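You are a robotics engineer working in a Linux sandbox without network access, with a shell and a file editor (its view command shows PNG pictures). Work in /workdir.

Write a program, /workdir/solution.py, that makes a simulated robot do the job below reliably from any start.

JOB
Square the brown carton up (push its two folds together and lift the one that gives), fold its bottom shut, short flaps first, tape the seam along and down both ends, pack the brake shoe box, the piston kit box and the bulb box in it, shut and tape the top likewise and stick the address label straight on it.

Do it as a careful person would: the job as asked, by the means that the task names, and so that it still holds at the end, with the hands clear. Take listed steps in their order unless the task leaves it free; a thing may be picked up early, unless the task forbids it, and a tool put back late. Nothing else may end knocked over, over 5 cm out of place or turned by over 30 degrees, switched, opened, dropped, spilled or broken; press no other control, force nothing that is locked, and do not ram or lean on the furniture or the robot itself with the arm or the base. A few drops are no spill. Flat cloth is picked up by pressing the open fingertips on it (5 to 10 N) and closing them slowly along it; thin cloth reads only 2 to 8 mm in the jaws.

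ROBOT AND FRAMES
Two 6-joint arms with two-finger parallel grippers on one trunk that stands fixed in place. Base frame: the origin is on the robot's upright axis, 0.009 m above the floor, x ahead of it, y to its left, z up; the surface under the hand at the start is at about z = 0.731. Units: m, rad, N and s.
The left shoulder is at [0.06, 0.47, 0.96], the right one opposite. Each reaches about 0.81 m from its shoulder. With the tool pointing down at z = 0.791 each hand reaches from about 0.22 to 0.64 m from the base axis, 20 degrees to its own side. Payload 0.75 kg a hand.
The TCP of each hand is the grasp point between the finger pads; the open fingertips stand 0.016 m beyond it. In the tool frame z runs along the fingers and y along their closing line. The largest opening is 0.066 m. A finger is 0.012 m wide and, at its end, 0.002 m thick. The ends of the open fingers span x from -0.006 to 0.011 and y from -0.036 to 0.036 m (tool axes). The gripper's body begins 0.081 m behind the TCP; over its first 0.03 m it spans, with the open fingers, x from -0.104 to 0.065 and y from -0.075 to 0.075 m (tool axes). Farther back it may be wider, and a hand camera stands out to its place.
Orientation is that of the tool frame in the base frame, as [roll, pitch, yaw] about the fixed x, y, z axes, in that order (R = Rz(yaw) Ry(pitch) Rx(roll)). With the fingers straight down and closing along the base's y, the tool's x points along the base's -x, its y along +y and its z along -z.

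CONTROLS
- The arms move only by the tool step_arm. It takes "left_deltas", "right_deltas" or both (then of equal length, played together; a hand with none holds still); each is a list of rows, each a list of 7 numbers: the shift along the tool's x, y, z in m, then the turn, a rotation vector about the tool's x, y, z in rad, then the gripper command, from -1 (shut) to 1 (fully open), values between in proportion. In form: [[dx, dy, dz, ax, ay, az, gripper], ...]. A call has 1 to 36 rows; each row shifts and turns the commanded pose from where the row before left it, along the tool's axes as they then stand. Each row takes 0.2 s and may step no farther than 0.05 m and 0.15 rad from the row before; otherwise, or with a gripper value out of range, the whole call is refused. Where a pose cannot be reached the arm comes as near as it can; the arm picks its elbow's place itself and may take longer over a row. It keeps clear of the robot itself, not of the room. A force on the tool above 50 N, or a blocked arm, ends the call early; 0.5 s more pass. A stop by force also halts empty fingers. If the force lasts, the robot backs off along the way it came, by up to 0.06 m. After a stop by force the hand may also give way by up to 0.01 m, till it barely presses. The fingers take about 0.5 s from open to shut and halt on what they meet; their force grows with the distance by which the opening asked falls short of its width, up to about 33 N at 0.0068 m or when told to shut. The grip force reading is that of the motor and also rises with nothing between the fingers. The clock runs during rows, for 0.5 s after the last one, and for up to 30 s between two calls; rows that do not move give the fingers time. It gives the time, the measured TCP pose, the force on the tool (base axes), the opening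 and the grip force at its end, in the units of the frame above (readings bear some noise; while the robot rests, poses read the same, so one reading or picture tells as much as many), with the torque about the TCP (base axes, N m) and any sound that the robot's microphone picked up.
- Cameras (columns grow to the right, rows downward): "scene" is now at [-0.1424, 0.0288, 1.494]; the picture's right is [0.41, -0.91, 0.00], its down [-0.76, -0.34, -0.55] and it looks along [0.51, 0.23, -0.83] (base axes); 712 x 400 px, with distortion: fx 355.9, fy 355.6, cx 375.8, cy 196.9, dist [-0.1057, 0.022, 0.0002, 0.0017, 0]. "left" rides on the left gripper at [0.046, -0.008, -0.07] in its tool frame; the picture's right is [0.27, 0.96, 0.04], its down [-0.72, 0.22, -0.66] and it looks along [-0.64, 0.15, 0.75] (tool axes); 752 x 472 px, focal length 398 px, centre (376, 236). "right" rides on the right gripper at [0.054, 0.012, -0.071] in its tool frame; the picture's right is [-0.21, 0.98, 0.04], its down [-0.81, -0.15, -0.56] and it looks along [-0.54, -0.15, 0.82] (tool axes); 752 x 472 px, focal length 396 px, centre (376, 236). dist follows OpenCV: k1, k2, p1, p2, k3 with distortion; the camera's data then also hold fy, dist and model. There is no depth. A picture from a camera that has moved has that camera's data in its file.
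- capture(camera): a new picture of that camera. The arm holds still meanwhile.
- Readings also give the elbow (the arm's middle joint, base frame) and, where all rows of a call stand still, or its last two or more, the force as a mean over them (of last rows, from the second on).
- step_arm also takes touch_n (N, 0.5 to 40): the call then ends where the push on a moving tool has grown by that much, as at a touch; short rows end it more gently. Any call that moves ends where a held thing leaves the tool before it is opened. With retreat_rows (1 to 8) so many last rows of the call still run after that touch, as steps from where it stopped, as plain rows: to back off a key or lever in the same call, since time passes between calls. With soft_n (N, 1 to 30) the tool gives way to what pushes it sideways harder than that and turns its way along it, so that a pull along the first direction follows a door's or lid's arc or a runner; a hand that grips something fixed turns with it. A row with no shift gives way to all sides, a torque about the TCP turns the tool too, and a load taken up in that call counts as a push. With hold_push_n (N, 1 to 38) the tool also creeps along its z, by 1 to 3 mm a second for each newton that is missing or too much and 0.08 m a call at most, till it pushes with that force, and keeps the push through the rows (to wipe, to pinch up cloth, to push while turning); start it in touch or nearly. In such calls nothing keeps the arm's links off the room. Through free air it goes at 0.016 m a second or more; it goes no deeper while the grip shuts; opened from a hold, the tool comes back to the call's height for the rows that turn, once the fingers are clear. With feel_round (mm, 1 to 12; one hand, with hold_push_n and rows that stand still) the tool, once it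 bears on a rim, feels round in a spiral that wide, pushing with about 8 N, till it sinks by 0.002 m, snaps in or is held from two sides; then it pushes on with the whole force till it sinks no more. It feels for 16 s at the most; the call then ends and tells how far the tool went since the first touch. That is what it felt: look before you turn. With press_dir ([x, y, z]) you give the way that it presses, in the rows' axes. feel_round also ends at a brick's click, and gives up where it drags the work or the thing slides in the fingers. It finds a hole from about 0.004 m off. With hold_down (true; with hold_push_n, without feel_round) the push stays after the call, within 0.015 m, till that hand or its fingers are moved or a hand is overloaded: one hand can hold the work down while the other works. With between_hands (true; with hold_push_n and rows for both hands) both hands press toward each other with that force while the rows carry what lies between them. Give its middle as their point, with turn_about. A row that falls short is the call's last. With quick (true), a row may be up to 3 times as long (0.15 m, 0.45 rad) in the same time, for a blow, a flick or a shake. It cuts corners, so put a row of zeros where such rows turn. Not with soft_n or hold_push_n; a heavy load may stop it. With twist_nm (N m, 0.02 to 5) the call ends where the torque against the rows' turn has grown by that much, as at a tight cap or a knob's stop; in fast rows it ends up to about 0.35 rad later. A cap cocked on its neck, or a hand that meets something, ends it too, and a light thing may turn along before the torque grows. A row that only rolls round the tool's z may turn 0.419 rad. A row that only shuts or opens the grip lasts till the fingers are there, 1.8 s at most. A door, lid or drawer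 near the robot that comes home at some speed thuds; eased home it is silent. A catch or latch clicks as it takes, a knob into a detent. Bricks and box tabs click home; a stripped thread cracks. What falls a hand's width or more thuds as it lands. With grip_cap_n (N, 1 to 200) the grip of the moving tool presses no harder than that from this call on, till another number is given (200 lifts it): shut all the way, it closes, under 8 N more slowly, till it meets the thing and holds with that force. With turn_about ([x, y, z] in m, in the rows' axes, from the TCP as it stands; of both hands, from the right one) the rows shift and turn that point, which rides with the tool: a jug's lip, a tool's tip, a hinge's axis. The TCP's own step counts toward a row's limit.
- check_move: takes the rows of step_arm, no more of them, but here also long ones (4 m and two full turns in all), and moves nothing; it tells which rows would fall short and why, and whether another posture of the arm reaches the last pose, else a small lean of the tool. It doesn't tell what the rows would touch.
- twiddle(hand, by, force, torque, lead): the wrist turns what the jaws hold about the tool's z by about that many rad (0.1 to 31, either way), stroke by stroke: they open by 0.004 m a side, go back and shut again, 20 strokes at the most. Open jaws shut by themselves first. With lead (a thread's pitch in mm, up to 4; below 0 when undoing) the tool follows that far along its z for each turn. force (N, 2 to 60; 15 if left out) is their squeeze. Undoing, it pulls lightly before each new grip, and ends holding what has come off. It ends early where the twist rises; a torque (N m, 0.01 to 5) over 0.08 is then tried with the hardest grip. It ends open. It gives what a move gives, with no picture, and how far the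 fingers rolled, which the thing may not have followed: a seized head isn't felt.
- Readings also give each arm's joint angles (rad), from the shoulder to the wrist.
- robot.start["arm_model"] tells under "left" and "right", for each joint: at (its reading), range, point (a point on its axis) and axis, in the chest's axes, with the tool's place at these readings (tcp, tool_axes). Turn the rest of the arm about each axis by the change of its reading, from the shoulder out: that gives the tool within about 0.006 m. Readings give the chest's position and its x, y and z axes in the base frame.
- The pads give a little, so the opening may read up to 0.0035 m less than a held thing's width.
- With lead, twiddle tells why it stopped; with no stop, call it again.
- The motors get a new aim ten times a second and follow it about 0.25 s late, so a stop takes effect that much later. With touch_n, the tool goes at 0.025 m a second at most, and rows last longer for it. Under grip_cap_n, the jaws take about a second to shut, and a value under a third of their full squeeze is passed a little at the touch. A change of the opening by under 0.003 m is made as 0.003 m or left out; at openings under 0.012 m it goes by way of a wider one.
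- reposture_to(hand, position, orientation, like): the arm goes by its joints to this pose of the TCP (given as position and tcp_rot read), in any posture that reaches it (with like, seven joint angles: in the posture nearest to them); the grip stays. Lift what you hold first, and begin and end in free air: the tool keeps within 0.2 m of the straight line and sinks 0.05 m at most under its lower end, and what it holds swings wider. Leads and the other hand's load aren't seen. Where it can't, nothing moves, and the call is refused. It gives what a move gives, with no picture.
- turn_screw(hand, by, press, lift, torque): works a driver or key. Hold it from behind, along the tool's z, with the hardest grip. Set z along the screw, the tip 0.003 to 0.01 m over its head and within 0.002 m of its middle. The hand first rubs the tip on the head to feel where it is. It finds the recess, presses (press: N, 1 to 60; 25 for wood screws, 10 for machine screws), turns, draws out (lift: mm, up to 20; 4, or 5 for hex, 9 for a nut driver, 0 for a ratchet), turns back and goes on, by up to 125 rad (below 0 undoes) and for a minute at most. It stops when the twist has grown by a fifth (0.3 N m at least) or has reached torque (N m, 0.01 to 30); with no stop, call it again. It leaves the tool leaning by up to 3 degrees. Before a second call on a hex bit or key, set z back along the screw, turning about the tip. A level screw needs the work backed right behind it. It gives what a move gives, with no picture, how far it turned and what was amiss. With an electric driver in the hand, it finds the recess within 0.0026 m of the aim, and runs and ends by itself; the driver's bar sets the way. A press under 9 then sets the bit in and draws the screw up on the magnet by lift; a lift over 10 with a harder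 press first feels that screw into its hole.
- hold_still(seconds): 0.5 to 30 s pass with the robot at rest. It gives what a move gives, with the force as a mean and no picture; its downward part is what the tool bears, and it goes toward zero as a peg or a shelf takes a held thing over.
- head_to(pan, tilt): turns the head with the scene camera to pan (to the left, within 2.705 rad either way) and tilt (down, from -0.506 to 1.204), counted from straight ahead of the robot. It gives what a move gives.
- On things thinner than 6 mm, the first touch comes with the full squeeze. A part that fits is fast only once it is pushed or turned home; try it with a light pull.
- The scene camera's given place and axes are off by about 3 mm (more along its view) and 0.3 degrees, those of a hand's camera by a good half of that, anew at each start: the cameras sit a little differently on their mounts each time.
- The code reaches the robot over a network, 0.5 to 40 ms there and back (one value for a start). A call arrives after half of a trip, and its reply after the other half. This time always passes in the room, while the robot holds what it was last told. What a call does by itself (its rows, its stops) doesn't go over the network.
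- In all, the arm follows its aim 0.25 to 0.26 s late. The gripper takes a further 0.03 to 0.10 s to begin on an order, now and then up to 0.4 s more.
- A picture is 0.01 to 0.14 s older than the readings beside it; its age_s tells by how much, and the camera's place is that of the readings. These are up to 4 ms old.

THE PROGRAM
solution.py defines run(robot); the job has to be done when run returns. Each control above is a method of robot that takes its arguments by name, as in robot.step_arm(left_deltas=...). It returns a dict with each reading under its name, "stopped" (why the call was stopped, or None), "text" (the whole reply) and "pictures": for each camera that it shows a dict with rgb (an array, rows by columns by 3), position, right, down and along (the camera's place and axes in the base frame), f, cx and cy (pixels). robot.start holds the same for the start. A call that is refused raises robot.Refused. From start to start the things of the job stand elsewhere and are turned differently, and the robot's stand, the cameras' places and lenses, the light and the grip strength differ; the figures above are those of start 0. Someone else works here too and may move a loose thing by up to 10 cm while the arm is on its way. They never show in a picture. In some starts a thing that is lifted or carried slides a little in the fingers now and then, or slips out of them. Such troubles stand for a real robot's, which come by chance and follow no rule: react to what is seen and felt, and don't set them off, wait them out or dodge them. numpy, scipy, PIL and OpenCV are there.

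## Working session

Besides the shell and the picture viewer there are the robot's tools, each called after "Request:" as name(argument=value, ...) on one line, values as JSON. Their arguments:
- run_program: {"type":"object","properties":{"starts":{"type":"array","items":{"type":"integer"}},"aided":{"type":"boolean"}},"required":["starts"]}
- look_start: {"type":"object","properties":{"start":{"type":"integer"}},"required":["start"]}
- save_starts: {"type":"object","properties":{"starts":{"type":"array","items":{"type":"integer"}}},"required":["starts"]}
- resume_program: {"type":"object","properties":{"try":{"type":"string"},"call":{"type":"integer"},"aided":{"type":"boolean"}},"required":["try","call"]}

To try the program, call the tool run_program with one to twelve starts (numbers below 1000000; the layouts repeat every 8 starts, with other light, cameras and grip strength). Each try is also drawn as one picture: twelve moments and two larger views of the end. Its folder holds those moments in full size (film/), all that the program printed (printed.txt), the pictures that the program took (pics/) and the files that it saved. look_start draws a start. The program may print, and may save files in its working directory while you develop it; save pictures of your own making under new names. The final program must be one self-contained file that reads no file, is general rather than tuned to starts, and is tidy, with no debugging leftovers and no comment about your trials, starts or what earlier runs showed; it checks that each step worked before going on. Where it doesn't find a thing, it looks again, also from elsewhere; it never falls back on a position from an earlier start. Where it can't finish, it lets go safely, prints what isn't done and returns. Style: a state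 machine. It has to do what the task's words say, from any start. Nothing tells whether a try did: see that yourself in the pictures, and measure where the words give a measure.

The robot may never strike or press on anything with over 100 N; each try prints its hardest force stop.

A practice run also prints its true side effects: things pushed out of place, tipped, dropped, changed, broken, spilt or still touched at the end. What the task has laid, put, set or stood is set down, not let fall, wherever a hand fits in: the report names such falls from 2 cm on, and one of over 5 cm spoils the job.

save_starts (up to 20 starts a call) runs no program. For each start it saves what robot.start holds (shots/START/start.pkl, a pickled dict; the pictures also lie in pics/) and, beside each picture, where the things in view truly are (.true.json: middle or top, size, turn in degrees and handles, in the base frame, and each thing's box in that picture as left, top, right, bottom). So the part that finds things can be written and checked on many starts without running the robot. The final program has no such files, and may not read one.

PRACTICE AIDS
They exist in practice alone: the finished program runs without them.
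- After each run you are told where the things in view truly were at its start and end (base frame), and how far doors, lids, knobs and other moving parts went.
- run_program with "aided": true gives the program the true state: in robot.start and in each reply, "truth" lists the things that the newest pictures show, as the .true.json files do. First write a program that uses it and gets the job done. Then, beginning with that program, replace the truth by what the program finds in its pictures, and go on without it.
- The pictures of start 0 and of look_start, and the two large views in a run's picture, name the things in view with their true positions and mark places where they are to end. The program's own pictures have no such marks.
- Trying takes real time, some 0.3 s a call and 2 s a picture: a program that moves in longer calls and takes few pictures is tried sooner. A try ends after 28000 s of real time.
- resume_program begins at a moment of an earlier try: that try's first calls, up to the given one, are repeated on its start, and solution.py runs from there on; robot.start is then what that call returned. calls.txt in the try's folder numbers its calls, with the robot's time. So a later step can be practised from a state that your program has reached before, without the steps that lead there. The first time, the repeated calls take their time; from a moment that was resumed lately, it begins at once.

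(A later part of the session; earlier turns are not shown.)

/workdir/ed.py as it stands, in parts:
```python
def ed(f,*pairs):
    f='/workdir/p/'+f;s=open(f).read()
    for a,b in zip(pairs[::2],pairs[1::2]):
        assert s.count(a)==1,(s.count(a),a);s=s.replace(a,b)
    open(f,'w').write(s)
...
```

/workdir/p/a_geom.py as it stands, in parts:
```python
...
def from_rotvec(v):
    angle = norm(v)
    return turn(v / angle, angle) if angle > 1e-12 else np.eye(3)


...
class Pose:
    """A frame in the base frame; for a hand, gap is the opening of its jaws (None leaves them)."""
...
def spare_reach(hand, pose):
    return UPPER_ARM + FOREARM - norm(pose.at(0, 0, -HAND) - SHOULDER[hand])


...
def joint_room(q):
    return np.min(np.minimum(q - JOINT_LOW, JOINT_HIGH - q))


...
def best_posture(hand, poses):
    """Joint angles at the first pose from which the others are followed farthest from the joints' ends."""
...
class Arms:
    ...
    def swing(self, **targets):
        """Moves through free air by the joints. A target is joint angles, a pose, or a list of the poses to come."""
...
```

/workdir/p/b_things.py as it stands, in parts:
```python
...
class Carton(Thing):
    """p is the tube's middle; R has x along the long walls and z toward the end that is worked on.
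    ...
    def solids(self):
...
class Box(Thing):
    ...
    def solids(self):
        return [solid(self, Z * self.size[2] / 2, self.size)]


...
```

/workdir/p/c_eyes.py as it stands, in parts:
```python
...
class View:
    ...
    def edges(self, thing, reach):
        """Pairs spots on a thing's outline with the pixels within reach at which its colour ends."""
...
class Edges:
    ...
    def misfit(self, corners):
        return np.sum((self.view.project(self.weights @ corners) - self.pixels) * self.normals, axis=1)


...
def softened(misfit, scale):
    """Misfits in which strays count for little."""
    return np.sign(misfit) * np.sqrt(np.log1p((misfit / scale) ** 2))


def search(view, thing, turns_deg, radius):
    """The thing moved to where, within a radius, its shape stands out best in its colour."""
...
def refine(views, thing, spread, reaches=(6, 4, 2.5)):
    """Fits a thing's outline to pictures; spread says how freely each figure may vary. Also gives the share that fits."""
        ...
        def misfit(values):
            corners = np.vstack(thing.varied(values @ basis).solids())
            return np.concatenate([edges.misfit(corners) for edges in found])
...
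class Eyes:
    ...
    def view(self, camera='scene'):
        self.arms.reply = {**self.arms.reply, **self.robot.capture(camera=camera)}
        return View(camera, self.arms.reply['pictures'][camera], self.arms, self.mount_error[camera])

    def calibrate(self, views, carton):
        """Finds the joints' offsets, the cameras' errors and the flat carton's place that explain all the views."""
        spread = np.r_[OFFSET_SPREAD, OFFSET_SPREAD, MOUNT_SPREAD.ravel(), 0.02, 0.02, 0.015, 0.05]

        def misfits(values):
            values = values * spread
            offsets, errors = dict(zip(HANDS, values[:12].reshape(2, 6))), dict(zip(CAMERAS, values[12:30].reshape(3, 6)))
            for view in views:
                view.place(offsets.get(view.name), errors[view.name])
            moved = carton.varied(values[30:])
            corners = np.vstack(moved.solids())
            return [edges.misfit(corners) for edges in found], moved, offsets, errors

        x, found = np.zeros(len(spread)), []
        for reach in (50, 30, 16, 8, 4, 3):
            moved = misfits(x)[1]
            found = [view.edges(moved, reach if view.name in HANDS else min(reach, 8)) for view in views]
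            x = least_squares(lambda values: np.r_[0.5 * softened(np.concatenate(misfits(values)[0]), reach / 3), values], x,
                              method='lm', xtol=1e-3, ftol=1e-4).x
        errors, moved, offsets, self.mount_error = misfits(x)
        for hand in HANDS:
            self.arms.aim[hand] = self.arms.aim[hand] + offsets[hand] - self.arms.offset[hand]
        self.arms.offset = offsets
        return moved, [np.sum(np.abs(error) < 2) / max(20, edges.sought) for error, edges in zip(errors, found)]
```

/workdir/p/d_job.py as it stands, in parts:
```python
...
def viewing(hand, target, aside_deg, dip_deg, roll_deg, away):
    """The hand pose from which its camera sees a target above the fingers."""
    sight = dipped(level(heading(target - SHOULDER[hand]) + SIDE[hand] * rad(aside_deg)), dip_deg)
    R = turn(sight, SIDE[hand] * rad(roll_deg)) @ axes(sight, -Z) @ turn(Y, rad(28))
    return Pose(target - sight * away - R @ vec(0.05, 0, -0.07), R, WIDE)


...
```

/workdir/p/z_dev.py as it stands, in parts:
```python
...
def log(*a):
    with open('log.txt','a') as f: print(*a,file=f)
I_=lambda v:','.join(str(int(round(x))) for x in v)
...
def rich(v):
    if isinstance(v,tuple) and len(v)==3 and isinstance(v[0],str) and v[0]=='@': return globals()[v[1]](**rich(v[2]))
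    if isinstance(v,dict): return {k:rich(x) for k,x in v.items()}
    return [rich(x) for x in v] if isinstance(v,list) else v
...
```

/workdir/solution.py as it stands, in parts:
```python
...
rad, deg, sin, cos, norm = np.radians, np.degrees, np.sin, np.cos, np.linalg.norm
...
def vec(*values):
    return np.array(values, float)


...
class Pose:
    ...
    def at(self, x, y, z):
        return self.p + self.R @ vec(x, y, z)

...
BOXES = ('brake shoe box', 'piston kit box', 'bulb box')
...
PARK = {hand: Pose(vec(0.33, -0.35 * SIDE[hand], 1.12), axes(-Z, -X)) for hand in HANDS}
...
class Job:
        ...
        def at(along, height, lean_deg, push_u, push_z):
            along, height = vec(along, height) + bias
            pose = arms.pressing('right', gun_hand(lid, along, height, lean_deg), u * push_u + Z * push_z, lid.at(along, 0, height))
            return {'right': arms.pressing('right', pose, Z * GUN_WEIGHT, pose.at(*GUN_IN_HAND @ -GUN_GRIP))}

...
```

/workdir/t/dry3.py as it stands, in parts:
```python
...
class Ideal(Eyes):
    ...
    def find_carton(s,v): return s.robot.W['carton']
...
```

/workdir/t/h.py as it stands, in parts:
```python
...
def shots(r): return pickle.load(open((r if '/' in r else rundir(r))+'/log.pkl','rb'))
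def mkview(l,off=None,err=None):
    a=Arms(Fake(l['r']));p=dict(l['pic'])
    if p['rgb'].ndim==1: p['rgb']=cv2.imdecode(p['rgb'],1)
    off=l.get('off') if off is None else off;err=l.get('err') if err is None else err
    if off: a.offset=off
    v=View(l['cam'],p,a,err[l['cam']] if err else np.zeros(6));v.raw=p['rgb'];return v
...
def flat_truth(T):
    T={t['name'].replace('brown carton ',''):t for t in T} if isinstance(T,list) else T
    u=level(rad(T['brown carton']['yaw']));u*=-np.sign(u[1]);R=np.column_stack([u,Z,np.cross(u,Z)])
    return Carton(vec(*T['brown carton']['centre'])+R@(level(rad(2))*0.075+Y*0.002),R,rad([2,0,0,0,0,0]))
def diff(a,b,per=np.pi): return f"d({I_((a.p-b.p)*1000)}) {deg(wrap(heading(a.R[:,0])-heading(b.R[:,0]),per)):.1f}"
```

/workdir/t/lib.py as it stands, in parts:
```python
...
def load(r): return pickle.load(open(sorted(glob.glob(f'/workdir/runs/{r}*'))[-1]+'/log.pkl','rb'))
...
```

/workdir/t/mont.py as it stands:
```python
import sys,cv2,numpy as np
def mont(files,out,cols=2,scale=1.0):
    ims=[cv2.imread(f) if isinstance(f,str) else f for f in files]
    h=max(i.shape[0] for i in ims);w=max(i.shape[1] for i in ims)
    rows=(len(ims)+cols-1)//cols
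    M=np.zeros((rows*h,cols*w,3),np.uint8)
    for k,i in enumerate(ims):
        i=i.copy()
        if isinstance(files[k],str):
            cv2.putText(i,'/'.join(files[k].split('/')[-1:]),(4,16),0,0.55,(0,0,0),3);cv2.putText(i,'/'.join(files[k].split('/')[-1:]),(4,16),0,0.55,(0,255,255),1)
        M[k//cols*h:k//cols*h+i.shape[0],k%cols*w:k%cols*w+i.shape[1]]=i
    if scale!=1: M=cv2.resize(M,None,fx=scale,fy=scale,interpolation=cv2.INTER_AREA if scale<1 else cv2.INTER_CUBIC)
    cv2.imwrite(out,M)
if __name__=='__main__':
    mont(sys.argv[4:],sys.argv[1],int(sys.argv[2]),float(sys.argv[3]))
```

```bash
cd /workdir && cat ed.py && PYTHONPATH=. python3 - <<'E'
from ed import *
ed('p/c_eyes.py','''    def calibrate(self''','''    def find_carton(self, view):
        carton = Carton(vec(0.42, -0.08, 0.745), np.column_stack([-Y, Z, -X]), rad([2, 0, 0, 0, 0, 0]))
        carton = search(view, search(view, carton, range(-45, 46, 15), 0.3), range(-9, 10, 3), 0.06)
        return refine([view], carton, [0.02, 0.02, 0.01, 0.1], (8, 4, 2.5))[0]

    def calibrate(self''')
E
cat > p/y_dev_exp.py <<'E'
def find_rest(s,c):
    a=s.arms;T=SPY.T
    for hand,names in (('right',['red tape gun']*3),('left',['address label',*BOXES])):
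        for i,n in enumerate(names):
            if n not in T: continue
            p=viewing(hand,vec(*T[n]['centre']),*([(0,80,0,0.3),(35,50,0,0.3),(-35,50,0,0.3)][i] if hand=='right' else (0,60,0,0.24)))
            if spare_reach(hand,p)>0.02 and joint_room(best_posture(hand,[p]))>0.1:
                a.swing(**{hand:p});s.view(hand);SPY.shots[-1]['tag']=n
        a.swing(**{hand:PARK[hand]})
    log('off',deg(a.offset['left']).round(2),deg(a.offset['right']).round(2))
    return None,None,None,[]
Eyes.find_rest=find_rest
E
python3 - <<'E'
import json,glob
for n in range(16):
    T={t['name']:t for f in glob.glob(f'/workdir/shots/{n}/pics/*.true.json') for t in json.load(open(f))['things']}
    print(n,*[T.get(k,{}).get('size') for k in('brown carton','red tape gun','address label')])
E
./mk2 -stop square
```

```text
def ed(f,*pairs):
    f='/workdir/p/'+f;s=open(f).read()
    for a,b in zip(pairs[::2],pairs[1::2]):
        assert s.count(a)==1,(s.count(a),a);s=s.replace(a,b)
    open(f,'w').write(s)
def put(f,text):
    "replace the def (or class) that text begins with, up to the next one at the same level"
    import re
    f='/workdir/p/'+f;s=open(f).read();text=text.strip('\n');head=re.match(r' *(def|class) \w+[(:]',text).group(0);ind=len(head)-len(head.lstrip())
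    assert s.count('\n'+head)==1,head
    i=s.index('\n'+head)+1;m=re.search(r'\n+(?=\n {0,%d}\S)'%ind,s[i:]);j=i+m.start() if m else len(s.rstrip('\n'))
    open(f,'w').write(s[:i]+text+s[j:])
0 [0.22, 0.101, 0.004] [0.307, 0.125, 0.058] [0.076, 0.114, 0.0]
1 None [0.307, 0.125, 0.058] [0.076, 0.114, 0.0]
2 [0.22, 0.101, 0.004] None [0.076, 0.114, 0.0]
3 [0.22, 0.101, 0.004] None [0.076, 0.114, 0.0]
4 [0.22, 0.101, 0.004] [0.307, 0.125, 0.058] [0.076, 0.114, 0.0]
5 [0.22, 0.101, 0.004] None [0.076, 0.114, 0.0]
6 [0.22, 0.101, 0.004] [0.307, 0.125, 0.058] [0.076, 0.114, 0.0]
7 [0.22, 0.101, 0.004] [0.307, 0.125, 0.058] [0.076, 0.114, 0.0]
8 [0.22, 0.101, 0.004] None [0.076, 0.114, 0.0]
9 None [0.307, 0.125, 0.058] [0.076, 0.114, 0.0]
10 [0.22, 0.101, 0.004] None [0.076, 0.114, 0.0]
11 [0.22, 0.101, 0.004] None [0.076, 0.114, 0.0]
12 [0.22, 0.101, 0.004] [0.307, 0.125, 0.058] [0.076, 0.114, 0.0]
13 [0.22, 0.101, 0.004] [0.307, 0.125, 0.058] [0.076, 0.114, 0.0]
14 [0.22, 0.101, 0.004] [0.307, 0.125, 0.058] [0.076, 0.114, 0.0]
15 [0.22, 0.101, 0.004] None [0.076, 0.114, 0.0]Traceback (most recent call last):
  File "<stdin>", line 2, in <module>
  File "/workdir/ed.py", line 2, in ed
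    f='/workdir/p/'+f;s=open(f).read()
                        ~~~~^^^
FileNotFoundError: [Errno 2] No such file or directory: '/workdir/p/p/c_eyes.py'
```

```bash
cd /workdir && PYTHONPATH=. python3 - <<'E'
from ed import *
ed('c_eyes.py','''    def calibrate(self''','''    def find_carton(self, view):
        carton = Carton(vec(0.42, -0.08, 0.745), np.column_stack([-Y, Z, -X]), rad([2, 0, 0, 0, 0, 0]))
        carton = search(view, search(view, carton, range(-45, 46, 15), 0.3), range(-9, 10, 3), 0.06)
        return refine([view], carton, [0.02, 0.02, 0.01, 0.1], (8, 4, 2.5))[0]

    def calibrate(self''')
E
./mk2 -stop square
```

```text
(no output)
```

Request:
run_program(starts=[0,1,2,3,4,5,6,7], aided=true)

```text
start 0: the program ran to its end; ended at 94 s after 52 calls; force stops 0; side effects: none; picture: runs/076_start0/film.png
truly, at the start (base frame, m): brown carton middle [0.451, -0.078, 0.733], turned -102.0 degrees; brake shoe box middle [0.369, 0.165, 0.751], turned -101.0 degrees; brown carton inside top [0.407, -0.068, 0.81], turned -102.0 degrees; piston kit box middle [0.481, 0.194, 0.752], turned -119.0 degrees; bulb box middle [0.538, 0.12, 0.749], turned -104.0 degrees; address label middle [0.648, 0.125, 0.806], turned -102.0 degrees; brown carton back bottom flap middle [0.333, -0.205, 0.742], turned to 0.0 degrees (shut 90.0, open 0.0); brown carton back wall middle [0.42, -0.224, 0.742], turned to 178.0 degrees (shut 90.0, open 0.0); brown carton front bottom flap middle [0.364, -0.059, 0.733], turned to 0.0 degrees (shut 90.0, open 0.0); brown carton left bottom flap middle [0.375, -0.025, 0.74], turned to 0.0 degrees (shut 90.0, open 0.0); brown carton left wall middle [0.459, -0.043, 0.74], turned to 2.0 degrees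 (shut 90.0, open 0.0); brown carton back top flap middle [0.506, -0.243, 0.742], turned to 0.0 degrees (shut 90.0, open 0.0); brown carton front top flap middle [0.538, -0.096, 0.733], turned to 0.0 degrees (shut 90.0, open 0.0); brown carton left top flap middle [0.542, -0.061, 0.74], turned to 0.0 degrees (shut 90.0, open 0.0); label feeder middle [0.674, 0.12, 0.769], turned -102.0 degrees; red tape gun middle [0.403, -0.457, 0.76], turned -69.0 degrees
truly, at the end (base frame, m): brown carton middle [0.451, -0.078, 0.733], turned -102.0 degrees; brake shoe box middle [0.369, 0.165, 0.751], turned -101.0 degrees; brown carton inside top [0.407, -0.068, 0.81], turned -102.0 degrees; piston kit box middle [0.481, 0.194, 0.752], turned -119.0 degrees; bulb box middle [0.538, 0.12, 0.749], turned -104.0 degrees; address label middle [0.648, 0.125, 0.806], turned -102.0 degrees; red tape gun middle [0.403, -0.457, 0.76], turned -69.0 degrees; brown carton back bottom flap middle [0.333, -0.205, 0.742], turned to 0.0 degrees (shut 90.0, open 0.0); brown carton back wall middle [0.42, -0.224, 0.742], turned to 178.0 degrees (shut 90.0, open 0.0); brown carton back top flap middle [0.506, -0.243, 0.742], turned to 0.0 degrees (shut 90.0, open 0.0)
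truly, parts that move: brown carton back bottom flap turns from 90 (shut) to 0 (open) degrees: 0 at the start, 0 to 0 on the way, 0 at the end; brown carton back wall turns from 90 (shut) to 0 (open) degrees: 178 at the start, 178 to 178 on the way, 178 at the end; brown carton front bottom flap turns from 90 (shut) to 0 (open) degrees: 0 at the start, 0 to 0 on the way, 0 at the end; brown carton left bottom flap turns from 90 (shut) to 0 (open) degrees: 0 at the start, 0 to 0 on the way, 0 at the end; brown carton left wall turns from 90 (shut) to 0 (open) degrees: 2 at the start, 2 to 2 on the way, 2 at the end; brown carton back top flap turns from 90 (shut) to 0 (open) degrees: 0 at the start, 0 to 0 on the way, 0 at the end; brown carton front top flap turns from 90 (shut) to 0 (open) degrees: 0 at the start, 0 to 0 on the way, 0 at the end; brown carton left top flap turns from 90 (shut) to 0 (open) degrees: 0 at the start, 0 to 0 on the way, 0 at the end

start 1: the program ran to its end; ended at 94 s after 60 calls; force stops 0; side effects: none; picture: runs/076_start1/film.png
truly, at the start (base frame, m): brake shoe box middle [0.297, 0.317, 0.769], turned -70.0 degrees; brown carton inside top [0.302, 0.033, 0.827], turned -64.0 degrees; piston kit box middle [0.38, 0.297, 0.77], turned -79.0 degrees; bulb box middle [0.448, 0.305, 0.767], turned -91.0 degrees; address label middle [0.546, 0.308, 0.824], turned -106.0 degrees; brown carton left bottom flap middle [0.25, 0.047, 0.757], turned to 0.0 degrees (shut 90.0, open 0.0); brown carton front bottom flap middle [0.262, 0.014, 0.75], turned to 0.0 degrees (shut 90.0, open 0.0); brown carton left wall middle [0.326, 0.084, 0.757], turned to 2.0 degrees (shut 90.0, open 0.0); brown carton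 back bottom flap middle [0.328, -0.121, 0.759], turned to 0.0 degrees (shut 90.0, open 0.0); brown carton left top flap middle [0.403, 0.122, 0.757], turned to 0.0 degrees (shut 90.0, open 0.0); brown carton back wall middle [0.408, -0.082, 0.759], turned to 178.0 degrees (shut 90.0, open 0.0); brown carton front top flap middle [0.422, 0.092, 0.75], turned to 0.0 degrees (shut 90.0, open 0.0); label feeder middle [0.571, 0.301, 0.786], turned -106.0 degrees; brown carton back top flap middle [0.488, -0.042, 0.759], turned to 0.0 degrees (shut 90.0, open 0.0); carton leaflet middle [0.689, -0.02, 0.881], turned -89.0 degrees; red tape gun middle [0.474, -0.348, 0.777], turned 41.0 degrees
truly, at the end (base frame, m): brake shoe box middle [0.297, 0.317, 0.769], turned -70.0 degrees; brown carton inside top [0.302, 0.033, 0.827], turned -64.0 degrees; piston kit box middle [0.38, 0.297, 0.77], turned -79.0 degrees; bulb box middle [0.448, 0.305, 0.767], turned -91.0 degrees; address label middle [0.546, 0.308, 0.824], turned -106.0 degrees; red tape gun middle [0.474, -0.348, 0.777], turned 41.0 degrees; brown carton right bottom flap middle [0.347, -0.151, 0.753], turned to -0.0 degrees (shut 90.0, open 0.0); label feeder middle [0.571, 0.301, 0.786], turned -106.0 degrees; brown carton back bottom flap middle [0.328, -0.121, 0.759], turned to 0.0 degrees (shut 90.0, open 0.0); brown carton left top flap middle [0.403, 0.122, 0.757], turned to 0.0 degrees (shut 90.0, open 0.0); brown carton right wall middle [0.424, -0.113, 0.753], turned to 2.0 degrees (shut 90.0, open 0.0); brown carton back wall middle [0.408, -0.082, 0.759], turned to 178.0 degrees (shut 90.0, open 0.0); brown carton left wall middle [0.326, 0.084, 0.757], turned to 2.0 degrees (shut 90.0, open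 0.0)
truly, parts that move: brown carton left bottom flap turns from 90 (shut) to 0 (open) degrees: 0 at the start, 0 to 0 on the way, 0 at the end; brown carton front bottom flap turns from 90 (shut) to 0 (open) degrees: 0 at the start, 0 to 0 on the way, 0 at the end; brown carton left wall turns from 90 (shut) to 0 (open) degrees: 2 at the start, 2 to 2 on the way, 2 at the end; brown carton back bottom flap turns from 90 (shut) to 0 (open) degrees: 0 at the start, 0 to 0 on the way, 0 at the end; brown carton left top flap turns from 90 (shut) to 0 (open) degrees: 0 at the start, 0 to 0 on the way, 0 at the end; brown carton back wall turns from 90 (shut) to 0 (open) degrees: 178 at the start, 178 to 178 on the way, 178 at the end; brown carton front top flap turns from 90 (shut) to 0 (open) degrees: 0 at the start, 0 to 0 on the way, 0 at the end; brown carton back top flap turns from 90 (shut) to 0 (open) degrees: 0 at the start, 0 to 0 on the way, 0 at the end

start 2: the program ran to its end; ended at 96 s after 55 calls; force stops 0; side effects: none; picture: runs/076_start2/film.png
truly, at the start (base frame, m): brown carton middle [0.442, -0.044, 0.735], turned -92.0 degrees; brake shoe box middle [0.481, 0.22, 0.755], turned -77.0 degrees; brown carton inside top [0.398, -0.042, 0.812], turned -92.0 degrees; piston kit box middle [0.571, 0.183, 0.756], turned -102.0 degrees; bulb box middle [0.65, 0.227, 0.753], turned -93.0 degrees; address label middle [0.742, 0.218, 0.809], turned -97.0 degrees; brown carton front bottom flap middle [0.353, -0.04, 0.735], turned to 0.0 degrees (shut 90.0, open 0.0); brown carton left bottom flap middle [0.359, -0.005, 0.742], turned to 0.0 degrees (shut 90.0, open 0.0); brown carton back bottom flap middle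 [0.347, -0.19, 0.744], turned to 0.0 degrees (shut 90.0, open 0.0); brown carton left wall middle [0.444, -0.009, 0.742], turned to 2.0 degrees (shut 90.0, open 0.0); brown carton back wall middle [0.436, -0.194, 0.744], turned to 178.0 degrees (shut 90.0, open 0.0); brown carton left top flap middle [0.528, -0.013, 0.742], turned to 0.0 degrees (shut 90.0, open 0.0); brown carton front top flap middle [0.531, -0.048, 0.735], turned to 0.0 degrees (shut 90.0, open 0.0); brown carton back top flap middle [0.524, -0.198, 0.744], turned to 0.0 degrees (shut 90.0, open 0.0); label feeder middle [0.767, 0.215, 0.771], turned -97.0 degrees
truly, at the end (base frame, m): brake shoe box middle [0.481, 0.22, 0.755], turned -77.0 degrees; brown carton inside top [0.398, -0.042, 0.812], turned -92.0 degrees; piston kit box middle [0.571, 0.183, 0.756], turned -102.0 degrees; bulb box middle [0.65, 0.227, 0.753], turned -93.0 degrees; address label middle [0.742, 0.218, 0.809], turned -97.0 degrees; brown carton back bottom flap middle [0.347, -0.19, 0.744], turned to 0.0 degrees (shut 90.0, open 0.0); brown carton back wall middle [0.436, -0.194, 0.744], turned to 178.0 degrees (shut 90.0, open 0.0); red tape gun middle [0.534, -0.427, 0.762], turned -30.0 degrees
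truly, parts that move: brown carton front bottom flap turns from 90 (shut) to 0 (open) degrees: 0 at the start, 0 to 0 on the way, 0 at the end; brown carton left bottom flap turns from 90 (shut) to 0 (open) degrees: 0 at the start, 0 to 0 on the way, 0 at the end; brown carton back bottom flap turns from 90 (shut) to 0 (open) degrees: 0 at the start, 0 to 0 on the way, 0 at the end; brown carton left wall turns from 90 (shut) to 0 (open) degrees: 2 at the start, 2 to 2 on the way, 2 at the end; brown carton back wall turns from 90 (shut) to 0 (open) degrees: 178 at the start, 178 to 178 on the way, 178 at the end; brown carton left top flap turns from 90 (shut) to 0 (open) degrees: 0 at the start, 0 to 0 on the way, 0 at the end; brown carton front top flap turns from 90 (shut) to 0 (open) degrees: 0 at the start, 0 to 0 on the way, 0 at the end; brown carton back top flap turns from 90 (shut) to 0 (open) degrees: 0 at the start, 0 to 0 on the way, 0 at the end

start 3: the program ran to its end; ended at 99 s after 60 calls; force stops 0; side effects: none; picture: runs/076_start3/film.png
truly, at the start (base frame, m): brown carton middle [0.428, 0.043, 0.735], turned -87.0 degrees; brake shoe box middle [0.302, 0.265, 0.755], turned -77.0 degrees; brown carton inside top [0.383, 0.041, 0.811], turned -87.0 degrees; piston kit box middle [0.388, 0.317, 0.757], turned -77.0 degrees; bulb box middle [0.465, 0.276, 0.753], turned -92.0 degrees; address label middle [0.573, 0.283, 0.808], turned -82.0 degrees; label feeder middle [0.598, 0.287, 0.77], turned -82.0 degrees; brown carton left bottom flap middle [0.341, 0.074, 0.741], turned to 0.0 degrees (shut 90.0, open 0.0); brown carton front bottom flap middle [0.339, 0.038, 0.735], turned to 0.0 degrees (shut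 90.0, open 0.0); brown carton back bottom flap middle [0.348, -0.111, 0.744], turned to 0.0 degrees (shut 90.0, open 0.0); brown carton left wall middle [0.426, 0.078, 0.741], turned to 2.0 degrees (shut 90.0, open 0.0); brown carton back wall middle [0.436, -0.106, 0.744], turned to 178.0 degrees (shut 90.0, open 0.0); brown carton left top flap middle [0.511, 0.083, 0.741], turned to 0.0 degrees (shut 90.0, open 0.0); brown carton front top flap middle [0.517, 0.048, 0.735], turned to 0.0 degrees (shut 90.0, open 0.0); brown carton back top flap middle [0.525, -0.101, 0.744], turned to 0.0 degrees (shut 90.0, open 0.0)
truly, at the end (base frame, m): brown carton middle [0.428, 0.043, 0.735], turned -87.0 degrees; brake shoe box middle [0.302, 0.265, 0.755], turned -77.0 degrees; brown carton inside top [0.383, 0.041, 0.811], turned -87.0 degrees; piston kit box middle [0.388, 0.317, 0.757], turned -77.0 degrees; bulb box middle [0.465, 0.276, 0.753], turned -92.0 degrees; address label middle [0.573, 0.283, 0.808], turned -82.0 degrees; red tape gun middle [0.512, -0.348, 0.762], turned -6.0 degrees; brown carton right bottom flap middle [0.354, -0.146, 0.737], turned to -0.0 degrees (shut 90.0, open 0.0); brown carton back bottom flap middle [0.348, -0.111, 0.744], turned to 0.0 degrees (shut 90.0, open 0.0)
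truly, parts that move: brown carton left bottom flap turns from 90 (shut) to 0 (open) degrees: 0 at the start, 0 to 0 on the way, 0 at the end; brown carton front bottom flap turns from 90 (shut) to 0 (open) degrees: 0 at the start, 0 to 0 on the way, 0 at the end; brown carton back bottom flap turns from 90 (shut) to 0 (open) degrees: 0 at the start, 0 to 0 on the way, 0 at the end; brown carton left wall turns from 90 (shut) to 0 (open) degrees: 2 at the start, 2 to 2 on the way, 2 at the end; brown carton back wall turns from 90 (shut) to 0 (open) degrees: 178 at the start, 178 to 178 on the way, 178 at the end; brown carton left top flap turns from 90 (shut) to 0 (open) degrees: 0 at the start, 0 to 0 on the way, 0 at the end; brown carton front top flap turns from 90 (shut) to 0 (open) degrees: 0 at the start, 0 to 0 on the way, 0 at the end; brown carton back top flap turns from 90 (shut) to 0 (open) degrees: 0 at the start, 0 to 0 on the way, 0 at the end

start 4: the program ran to its end; ended at 90 s after 50 calls; force stops 0; side effects: none; picture: runs/076_start4/film.png
truly, at the start (base frame, m): brown carton middle [0.413, -0.099, 0.747], turned -83.0 degrees; brake shoe box middle [0.404, 0.141, 0.767], turned -93.0 degrees; brown carton inside top [0.369, -0.105, 0.824], turned -83.0 degrees; piston kit box middle [0.57, 0.072, 0.769], turned 48.0 degrees; bulb box middle [0.506, 0.171, 0.765], turned 95.0 degrees; address label middle [0.685, 0.166, 0.82], turned -104.0 degrees; brown carton left bottom flap middle [0.324, -0.075, 0.754], turned to 0.0 degrees (shut 90.0, open 0.0); brown carton front bottom flap middle [0.325, -0.11, 0.747], turned to 0.0 degrees (shut 90.0, open 0.0); brown carton left wall middle [0.408, -0.064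, 0.754], turned to 2.0 degrees (shut 90.0, open 0.0); brown carton back bottom flap middle [0.344, -0.259, 0.756], turned to 0.0 degrees (shut 90.0, open 0.0); brown carton back wall middle [0.432, -0.248, 0.756], turned to 178.0 degrees (shut 90.0, open 0.0); brown carton left top flap middle [0.493, -0.054, 0.754], turned to 0.0 degrees (shut 90.0, open 0.0); brown carton front top flap middle [0.501, -0.088, 0.747], turned to 0.0 degrees (shut 90.0, open 0.0); brown carton back top flap middle [0.52, -0.237, 0.756], turned to 0.0 degrees (shut 90.0, open 0.0); red tape gun middle [0.387, -0.441, 0.774], turned -45.0 degrees; carton leaflet middle [0.744, -0.191, 0.878], turned -105.0 degrees
truly, at the end (base frame, m): brown carton middle [0.413, -0.099, 0.747], turned -83.0 degrees; brake shoe box middle [0.404, 0.141, 0.767], turned -93.0 degrees; brown carton inside top [0.369, -0.105, 0.824], turned -83.0 degrees; piston kit box middle [0.57, 0.072, 0.769], turned 48.0 degrees; bulb box middle [0.506, 0.171, 0.765], turned 95.0 degrees; address label middle [0.685, 0.166, 0.82], turned -104.0 degrees; red tape gun middle [0.387, -0.441, 0.774], turned -45.0 degrees; brown carton back bottom flap middle [0.344, -0.259, 0.756], turned to 0.0 degrees (shut 90.0, open 0.0); brown carton back wall middle [0.432, -0.248, 0.756], turned to 178.0 degrees (shut 90.0, open 0.0); brown carton back top flap middle [0.52, -0.237, 0.756], turned to 0.0 degrees (shut 90.0, open 0.0); brown carton front bottom flap middle [0.325, -0.11, 0.747], turned to 0.0 degrees (shut 90.0, open 0.0)
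truly, parts that move: brown carton left bottom flap turns from 90 (shut) to 0 (open) degrees: 0 at the start, 0 to 0 on the way, 0 at the end; brown carton front bottom flap turns from 90 (shut) to 0 (open) degrees: 0 at the start, 0 to 0 on the way, 0 at the end; brown carton left wall turns from 90 (shut) to 0 (open) degrees: 2 at the start, 2 to 2 on the way, 2 at the end; brown carton back bottom flap turns from 90 (shut) to 0 (open) degrees: 0 at the start, 0 to 0 on the way, 0 at the end; brown carton back wall turns from 90 (shut) to 0 (open) degrees: 178 at the start, 178 to 178 on the way, 178 at the end; brown carton left top flap turns from 90 (shut) to 0 (open) degrees: 0 at the start, 0 to 0 on the way, 0 at the end; brown carton front top flap turns from 90 (shut) to 0 (open) degrees: 0 at the start, 0 to 0 on the way, 0 at the end; brown carton back top flap turns from 90 (shut) to 0 (open) degrees: 0 at the start, 0 to 0 on the way, 0 at the end

start 5: the program ran to its end; ended at 90 s after 53 calls; force stops 0; side effects: none; picture: runs/076_start5/film.png
truly, at the start (base frame, m): brown carton middle [0.446, -0.056, 0.748], turned -101.0 degrees; brake shoe box middle [0.664, 0.099, 0.766], turned 97.0 degrees; brown carton inside top [0.402, -0.047, 0.825], turned -101.0 degrees; piston kit box middle [0.432, 0.139, 0.768], turned 97.0 degrees; bulb box middle [0.569, 0.195, 0.764], turned -89.0 degrees; address label middle [0.741, 0.217, 0.822], turned -128.0 degrees; brown carton back bottom flap middle [0.329, -0.185, 0.757], turned to 0.0 degrees (shut 90.0, open 0.0); brown carton front bottom flap middle [0.359, -0.038, 0.748], turned to 0.0 degrees (shut 90.0, open 0.0); brown carton left bottom flap middle [0.369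, -0.005, 0.755], turned to 0.0 degrees (shut 90.0, open 0.0); brown carton back wall middle [0.416, -0.203, 0.757], turned to 178.0 degrees (shut 90.0, open 0.0); brown carton left wall middle [0.453, -0.022, 0.755], turned to 2.0 degrees (shut 90.0, open 0.0); brown carton back top flap middle [0.503, -0.22, 0.757], turned to 0.0 degrees (shut 90.0, open 0.0); brown carton left top flap middle [0.536, -0.038, 0.755], turned to 0.0 degrees (shut 90.0, open 0.0); brown carton front top flap middle [0.533, -0.074, 0.748], turned to 0.0 degrees (shut 90.0, open 0.0)
truly, at the end (base frame, m): brown carton middle [0.446, -0.056, 0.748], turned -101.0 degrees; brake shoe box middle [0.664, 0.099, 0.766], turned 97.0 degrees; brown carton inside top [0.402, -0.047, 0.825], turned -101.0 degrees; piston kit box middle [0.432, 0.139, 0.768], turned 97.0 degrees; bulb box middle [0.569, 0.195, 0.764], turned -89.0 degrees; address label middle [0.741, 0.217, 0.822], turned -128.0 degrees; red tape gun middle [0.481, -0.432, 0.776], turned 28.0 degrees; brown carton right bottom flap middle [0.326, -0.22, 0.751], turned to -0.0 degrees (shut 90.0, open 0.0); brown carton right wall middle [0.409, -0.238, 0.751], turned to 2.0 degrees (shut 90.0, open 0.0); brown carton back bottom flap middle [0.329, -0.185, 0.757], turned to 0.0 degrees (shut 90.0, open 0.0); brown carton back wall middle [0.416, -0.203, 0.757], turned to 178.0 degrees (shut 90.0, open 0.0); brown carton right top flap middle [0.492, -0.254, 0.751], turned to -0.0 degrees (shut 90.0, open 0.0); brown carton back top flap middle [0.503, -0.22, 0.757], turned to 0.0 degrees (shut 90.0, open 0.0)
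truly, parts that move: brown carton back bottom flap turns from 90 (shut) to 0 (open) degrees: 0 at the start, 0 to 0 on the way, 0 at the end; brown carton front bottom flap turns from 90 (shut) to 0 (open) degrees: 0 at the start, 0 to 0 on the way, 0 at the end; brown carton left bottom flap turns from 90 (shut) to 0 (open) degrees: 0 at the start, 0 to 0 on the way, 0 at the end; brown carton back wall turns from 90 (shut) to 0 (open) degrees: 178 at the start, 178 to 178 on the way, 178 at the end; brown carton left wall turns from 90 (shut) to 0 (open) degrees: 2 at the start, 2 to 2 on the way, 2 at the end; brown carton back top flap turns from 90 (shut) to 0 (open) degrees: 0 at the start, 0 to 0 on the way, 0 at the end; brown carton left top flap turns from 90 (shut) to 0 (open) degrees: 0 at the start, 0 to 0 on the way, 0 at the end; brown carton front top flap turns from 90 (shut) to 0 (open) degrees: 0 at the start, 0 to 0 on the way, 0 at the end

start 6: the program ran to its end; ended at 97 s after 52 calls; force stops 0; side effects: none; picture: runs/076_start6/film.png
truly, at the start (base frame, m): brown carton middle [0.451, -0.105, 0.737], turned -105.0 degrees; brake shoe box middle [0.476, 0.147, 0.758], turned 62.0 degrees; brown carton inside top [0.408, -0.094, 0.814], turned -105.0 degrees; piston kit box middle [0.391, 0.169, 0.759], turned 65.0 degrees; bulb box middle [0.555, 0.093, 0.756], turned -115.0 degrees; address label middle [0.657, 0.089, 0.81], turned -105.0 degrees; brown carton back bottom flap middle [0.327, -0.227, 0.746], turned to 0.0 degrees (shut 90.0, open 0.0); brown carton back wall middle [0.413, -0.25, 0.746], turned to 178.0 degrees (shut 90.0, open 0.0); brown carton front bottom flap middle [0.365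, -0.082, 0.737], turned to 0.0 degrees (shut 90.0, open 0.0); brown carton left bottom flap middle [0.378, -0.049, 0.744], turned to 0.0 degrees (shut 90.0, open 0.0); brown carton back top flap middle [0.499, -0.272, 0.746], turned to 0.0 degrees (shut 90.0, open 0.0); brown carton left wall middle [0.46, -0.071, 0.744], turned to 2.0 degrees (shut 90.0, open 0.0); brown carton front top flap middle [0.537, -0.127, 0.737], turned to 0.0 degrees (shut 90.0, open 0.0); brown carton left top flap middle [0.542, -0.092, 0.744], turned to 0.0 degrees (shut 90.0, open 0.0); red tape gun middle [0.411, -0.478, 0.764], turned -29.0 degrees; carton leaflet middle [0.716, -0.252, 0.868], turned -105.0 degrees
truly, at the end (base frame, m): brown carton middle [0.451, -0.105, 0.737], turned -105.0 degrees; brake shoe box middle [0.476, 0.147, 0.758], turned 62.0 degrees; brown carton inside top [0.408, -0.094, 0.814], turned -105.0 degrees; piston kit box middle [0.391, 0.169, 0.759], turned 65.0 degrees; bulb box middle [0.555, 0.093, 0.756], turned -115.0 degrees; address label middle [0.657, 0.089, 0.81], turned -105.0 degrees; brown carton right bottom flap middle [0.322, -0.262, 0.74], turned to -0.0 degrees (shut 90.0, open 0.0); brown carton back bottom flap middle [0.327, -0.227, 0.746], turned to 0.0 degrees (shut 90.0, open 0.0); red tape gun middle [0.411, -0.478, 0.764], turned -29.0 degrees; brown carton back wall middle [0.413, -0.25, 0.746], turned to 178.0 degrees (shut 90.0, open 0.0); brown carton back top flap middle [0.499, -0.272, 0.746], turned to 0.0 degrees (shut 90.0, open 0.0)
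truly, parts that move: brown carton back bottom flap turns from 90 (shut) to 0 (open) degrees: 0 at the start, 0 to 0 on the way, 0 at the end; brown carton back wall turns from 90 (shut) to 0 (open) degrees: 178 at the start, 178 to 178 on the way, 178 at the end; brown carton front bottom flap turns from 90 (shut) to 0 (open) degrees: 0 at the start, 0 to 0 on the way, 0 at the end; brown carton left bottom flap turns from 90 (shut) to 0 (open) degrees: 0 at the start, 0 to 0 on the way, 0 at the end; brown carton back top flap turns from 90 (shut) to 0 (open) degrees: 0 at the start, 0 to 0 on the way, 0 at the end; brown carton left wall turns from 90 (shut) to 0 (open) degrees: 2 at the start, 2 to 2 on the way, 2 at the end; brown carton front top flap turns from 90 (shut) to 0 (open) degrees: 0 at the start, 0 to 0 on the way, 0 at the end; brown carton left top flap turns from 90 (shut) to 0 (open) degrees: 0 at the start, 0 to 0 on the way, 0 at the end

start 7: the program ran to its end; ended at 95 s after 52 calls; force stops 0; side effects: none; picture: runs/076_start7/film.png
truly, at the start (base frame, m): brown carton middle [0.45, -0.102, 0.735], turned -104.0 degrees; brake shoe box middle [0.383, 0.111, 0.753], turned -89.0 degrees; brown carton inside top [0.406, -0.091, 0.812], turned -104.0 degrees; piston kit box middle [0.535, 0.115, 0.755], turned 61.0 degrees; bulb box middle [0.459, 0.134, 0.751], turned 67.0 degrees; address label middle [0.654, 0.095, 0.808], turned -104.0 degrees; brown carton back bottom flap middle [0.327, -0.225, 0.744], turned to 0.0 degrees (shut 90.0, open 0.0); brown carton back wall middle [0.413, -0.247, 0.744], turned to 178.0 degrees (shut 90.0, open 0.0); brown carton front bottom flap middle [0.363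, -0.08, 0.735], turned to 0.0 degrees (shut 90.0, open 0.0); brown carton back top flap middle [0.499, -0.269, 0.744], turned to 0.0 degrees (shut 90.0, open 0.0); brown carton left bottom flap middle [0.376, -0.047, 0.742], turned to 0.0 degrees (shut 90.0, open 0.0); brown carton left wall middle [0.458, -0.067, 0.742], turned to 2.0 degrees (shut 90.0, open 0.0); brown carton front top flap middle [0.536, -0.123, 0.735], turned to 0.0 degrees (shut 90.0, open 0.0); brown carton left top flap middle [0.54, -0.088, 0.742], turned to 0.0 degrees (shut 90.0, open 0.0); carton leaflet middle [0.716, -0.246, 0.866], turned -104.0 degrees; red tape gun middle [0.411, -0.495, 0.762], turned -112.0 degrees
truly, at the end (base frame, m): brown carton middle [0.45, -0.102, 0.735], turned -104.0 degrees; brake shoe box middle [0.383, 0.111, 0.753], turned -89.0 degrees; brown carton inside top [0.406, -0.091, 0.812], turned -104.0 degrees; piston kit box middle [0.535, 0.115, 0.755], turned 61.0 degrees; bulb box middle [0.459, 0.134, 0.751], turned 67.0 degrees; address label middle [0.654, 0.095, 0.808], turned -104.0 degrees; brown carton back bottom flap middle [0.327, -0.225, 0.744], turned to 0.0 degrees (shut 90.0, open 0.0); brown carton back wall middle [0.413, -0.247, 0.744], turned to 178.0 degrees (shut 90.0, open 0.0); red tape gun middle [0.411, -0.495, 0.762], turned -112.0 degrees; brown carton back top flap middle [0.499, -0.269, 0.744], turned to 0.0 degrees (shut 90.0, open 0.0)
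truly, parts that move: brown carton back bottom flap turns from 90 (shut) to 0 (open) degrees: 0 at the start, 0 to 0 on the way, 0 at the end; brown carton back wall turns from 90 (shut) to 0 (open) degrees: 178 at the start, 178 to 178 on the way, 178 at the end; brown carton front bottom flap turns from 90 (shut) to 0 (open) degrees: 0 at the start, 0 to 0 on the way, 0 at the end; brown carton back top flap turns from 90 (shut) to 0 (open) degrees: 0 at the start, 0 to 0 on the way, 0 at the end; brown carton left bottom flap turns from 90 (shut) to 0 (open) degrees: 0 at the start, 0 to 0 on the way, 0 at the end; brown carton left wall turns from 90 (shut) to 0 (open) degrees: 2 at the start, 2 to 2 on the way, 2 at the end; brown carton front top flap turns from 90 (shut) to 0 (open) degrees: 0 at the start, 0 to 0 on the way, 0 at the end; brown carton left top flap turns from 90 (shut) to 0 (open) degrees: 0 at the start, 0 to 0 on the way, 0 at the end
```

```bash
cd /workdir && cat > t/c1.py <<'E'
exec(open('/workdir/t/h.py').read())
ex={}
for n in range(8):
    sv,tr=pickle.load(open(f'/workdir/runs/076_start{n}/saves.pkl','rb'));a,b,c,T=pickle.loads(sv[-1][2]);a=rich(a)
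    if 'brown carton' not in T: T['brown carton']=dict(centre=list((vec(*T['front top flap']['centre'])+T['front bottom flap']['centre'])/2),yaw=-64)
    ex[n]={k:dict(centre=list(map(float,t['centre'])),yaw=t.get('yaw')) for k,t in T.items() if k in('brown carton','red tape gun','carton leaflet')}
    print(n,diff(a['carton'],flat_truth(T)),deg(b['offset']['left']).round(1),deg(b['offset']['right']).round(1),[I_(v*1000) for v in c['mount_error'].values()],len(ex[n]))
json.dump(ex,open('/workdir/t/extra.json','w'))
print(T['red tape gun'],T['brown carton'])
E
python3 t/c1.py; python3 t/v.py -r 076_start5 -s 0.36 -n 5
```

```text
0 d(-2,3,-3) -0.1 [ 0.4  0.2 -0.1 -0.8  0.7 -2.3] [-1.  -0.2  0.3  3.2  0.1 -1.4] ['-2,-2,-2,2,-1,0', '-1,0,3,-1,-1,0', '-1,2,-1,-3,-5,-4'] 3
1 d(0,-7,2) -0.5 [ 0.5 -0.3 -0.1  1.1 -1.8 -1.2] [ 0.   0.1 -0.  -3.4  2.   0.8] ['-2,-2,4,3,-2,0', '0,1,0,1,1,1', '4,-1,-1,3,14,0'] 3
2 d(3,-1,-1) -0.7 [ 0.1 -0.2 -0.2  0.4 -1.2 -1. ] [-0.  -0.1  0.  -0.7 -0.4  0.7] ['1,0,2,1,-1,-1', '-2,0,1,-1,1,1', '0,0,0,1,1,0'] 3
3 d(9,2,-1) 0.3 [-0.2  0.3 -0.1 -1.2 -1.6 -3. ] [ 0.9  0.2 -0.  -1.3 -3.5  2.8] ['0,-1,3,-1,1,0', '0,-2,0,-1,-1,-1', '1,-3,9,10,2,-3'] 3
4 d(-4,-6,1) -0.6 [ 0.3 -0.5  0.4  1.1 -1.2  1.3] [ 0.5  0.1  0.2 -2.7  1.4 -3.4] ['0,-2,0,1,0,0', '0,1,0,-3,2,1', '0,0,-1,0,2,4'] 3
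5 d(-4,3,1) -1.0 [-0.4 -0.3  0.5 -0.1  1.5  0.4] [-1.1 -0.6  0.1  3.9  1.1 -2.2] ['1,0,2,1,1,1', '0,-2,1,-3,2,1', '-1,-1,3,3,-4,2'] 3
6 d(6,2,-3) 0.4 [-0.5 -0.   0.   0.7 -0.5  2. ] [-0.8 -0.3  0.5  2.5 -2.5  0.5] ['0,1,0,-1,2,2', '0,-1,3,-1,0,0', '-1,0,3,0,-4,-4'] 3
7 d(-5,2,-1) -0.2 [-0.2 -0.1  0.2 -0.2  1.7  1.3] [-0.2 -0.3  0.3  1.5  0.5 -2.1] ['0,0,1,1,2,2', '0,0,-1,4,0,0', '-2,1,-7,0,-4,0'] 3
{'name': 'red tape gun', 'centre': [0.411, -0.495, 0.762], 'size': [0.307, 0.125, 0.058], 'yaw': -112.0, 'tilt': 0, 'foot_top_z': [0.733, 0.791], 'handles': [[0.431, -0.402, 0.762]]} {'name': 'brown carton', 'centre': [0.45, -0.102, 0.735], 'size': [0.22, 0.101, 0.004], 'yaw': -104.0, 'tilt': 0, 'foot_top_z': [0.733, 0.738]}
```

View /workdir/t/a.png

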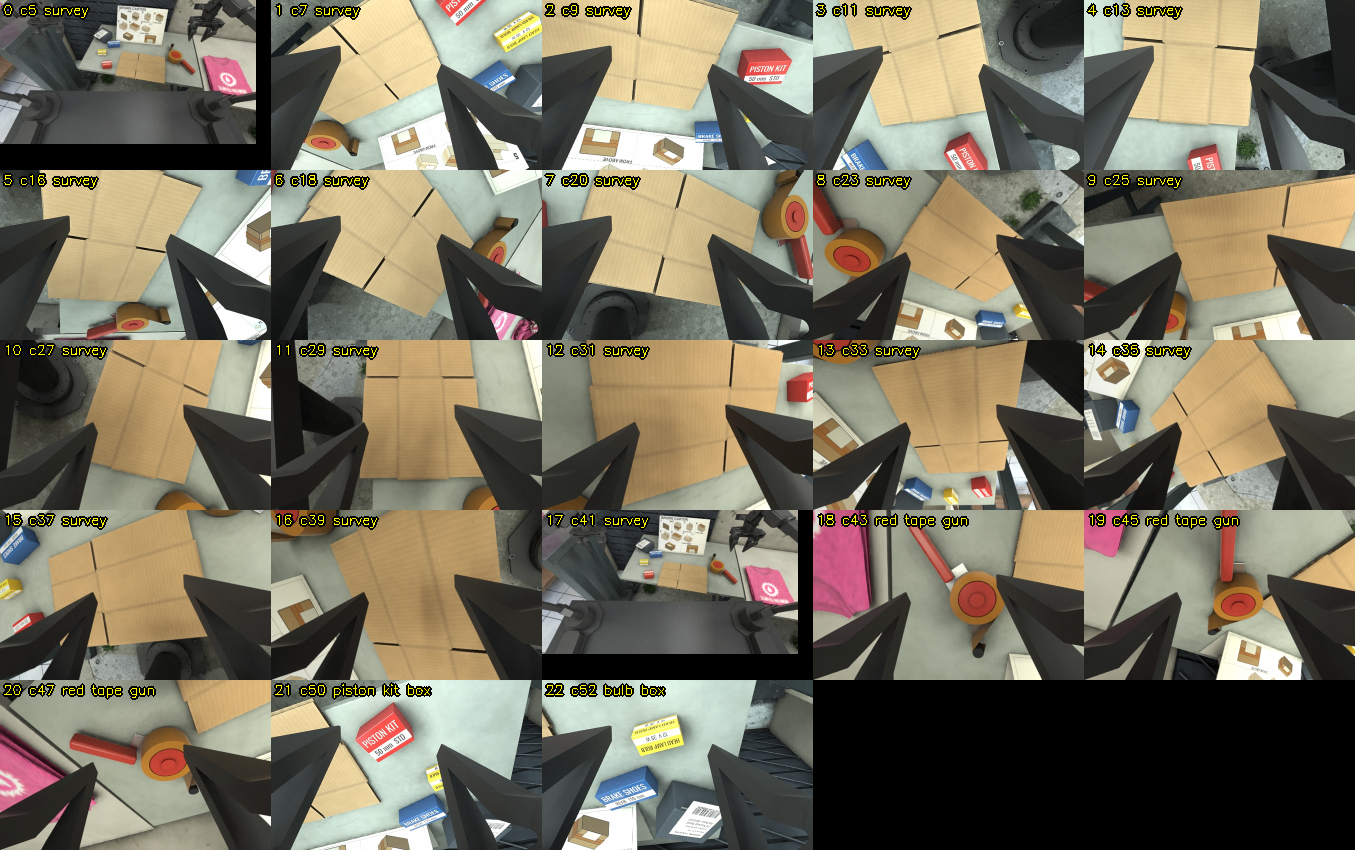

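```bash
cd /workdir && cat > t/c2.py <<'E'
exec(open('/workdir/t/h.py').read())
def one(n):
    sv,tr=pickle.load(open(f'/workdir/runs/076_start{n}/saves.pkl','rb'));a,b,c,T=pickle.loads(sv[-1][2]);a=rich(a);C=a['carton'];K=np.vstack(C.solids());out=[]
    if 'brown carton' not in T: T['brown carton']=dict(centre=list((vec(*T['front top flap']['centre'])+T['front bottom flap']['centre'])/2),yaw=-64)
    for l in shots(f'076_start{n}'):
        if l['tag']!='survey' or l['cam']=='scene': continue
        v=mkview(l,b['offset'],c['mount_error']);r0=None
        for reach in (6,3,2):
            e=v.edges(C,reach);P=v.camera
            if r0 is None: r0=np.median(np.abs(e.misfit(K)))
            def f(x):
                v.camera=Pose(P.at(*x[:3]*1e-3),P.R@from_rotvec(x[3:]*1e-3));return softened(e.misfit(K),0.7)*0.7
            s=least_squares(f,np.zeros(6),method='lm');f(s.x)
        t=[t for t in tr if t[0]<l['n']][-1];h=l['cam']
        out.append(dict(h=h,cam=(C.R.T@(v.camera.p-C.p),C.R.T@v.camera.R),H=s.jac.T@s.jac,q=v.reading,given=(v.given.p,v.given.R),lead=t[2][h][2],cmd=t[2][h][1],r=(r0,np.median(np.abs(e.misfit(K))),np.median(e.misfit(K)),len(e.pixels)),reply=l['r']))
    t=flat_truth(T);return out,(t.p,t.R)
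from multiprocessing import Pool
R=Pool(2).map(one,range(8));pickle.dump(R,open('/tmp/pnp.pkl','wb'))
for o,t in R: print(np.mean([v['r'] for v in o],0), np.mean([np.sqrt(np.diag(np.linalg.inv(v['H']))) for v in o],0))
E
python3 t/c2.py
```

```text
[  0.5257   0.1404   0.01   123.5   ] [2.5914 2.6939 1.0773 7.5393 7.728  3.0106]
[  0.442    0.1306   0.0062 121.5   ] [1.8234 1.7351 0.4945 4.8171 5.3087 2.297 ]
[  0.5349   0.1616   0.0024 135.875 ] [1.8925 2.2481 0.8354 5.9343 5.4394 2.8335]
[  0.3776   0.1426   0.0008 135.7222] [1.9853 2.5113 1.0622 6.1311 5.6006 2.3376]
[  0.5      0.1746   0.007  120.    ] [2.6091 1.9343 0.9761 5.3495 7.0573 2.2048]
[  0.5705   0.1707   0.0116 140.3125] [2.3818 2.2559 0.9476 6.0052 6.8104 2.5939]
[  0.3884   0.1316   0.0068 132.2143] [2.5237 2.5154 0.8919 6.6682 7.2879 2.987 ]
[  0.3869   0.1669  -0.0037 114.0714] [2.0145 2.1443 0.8    5.7034 5.7875 2.47  ]
```

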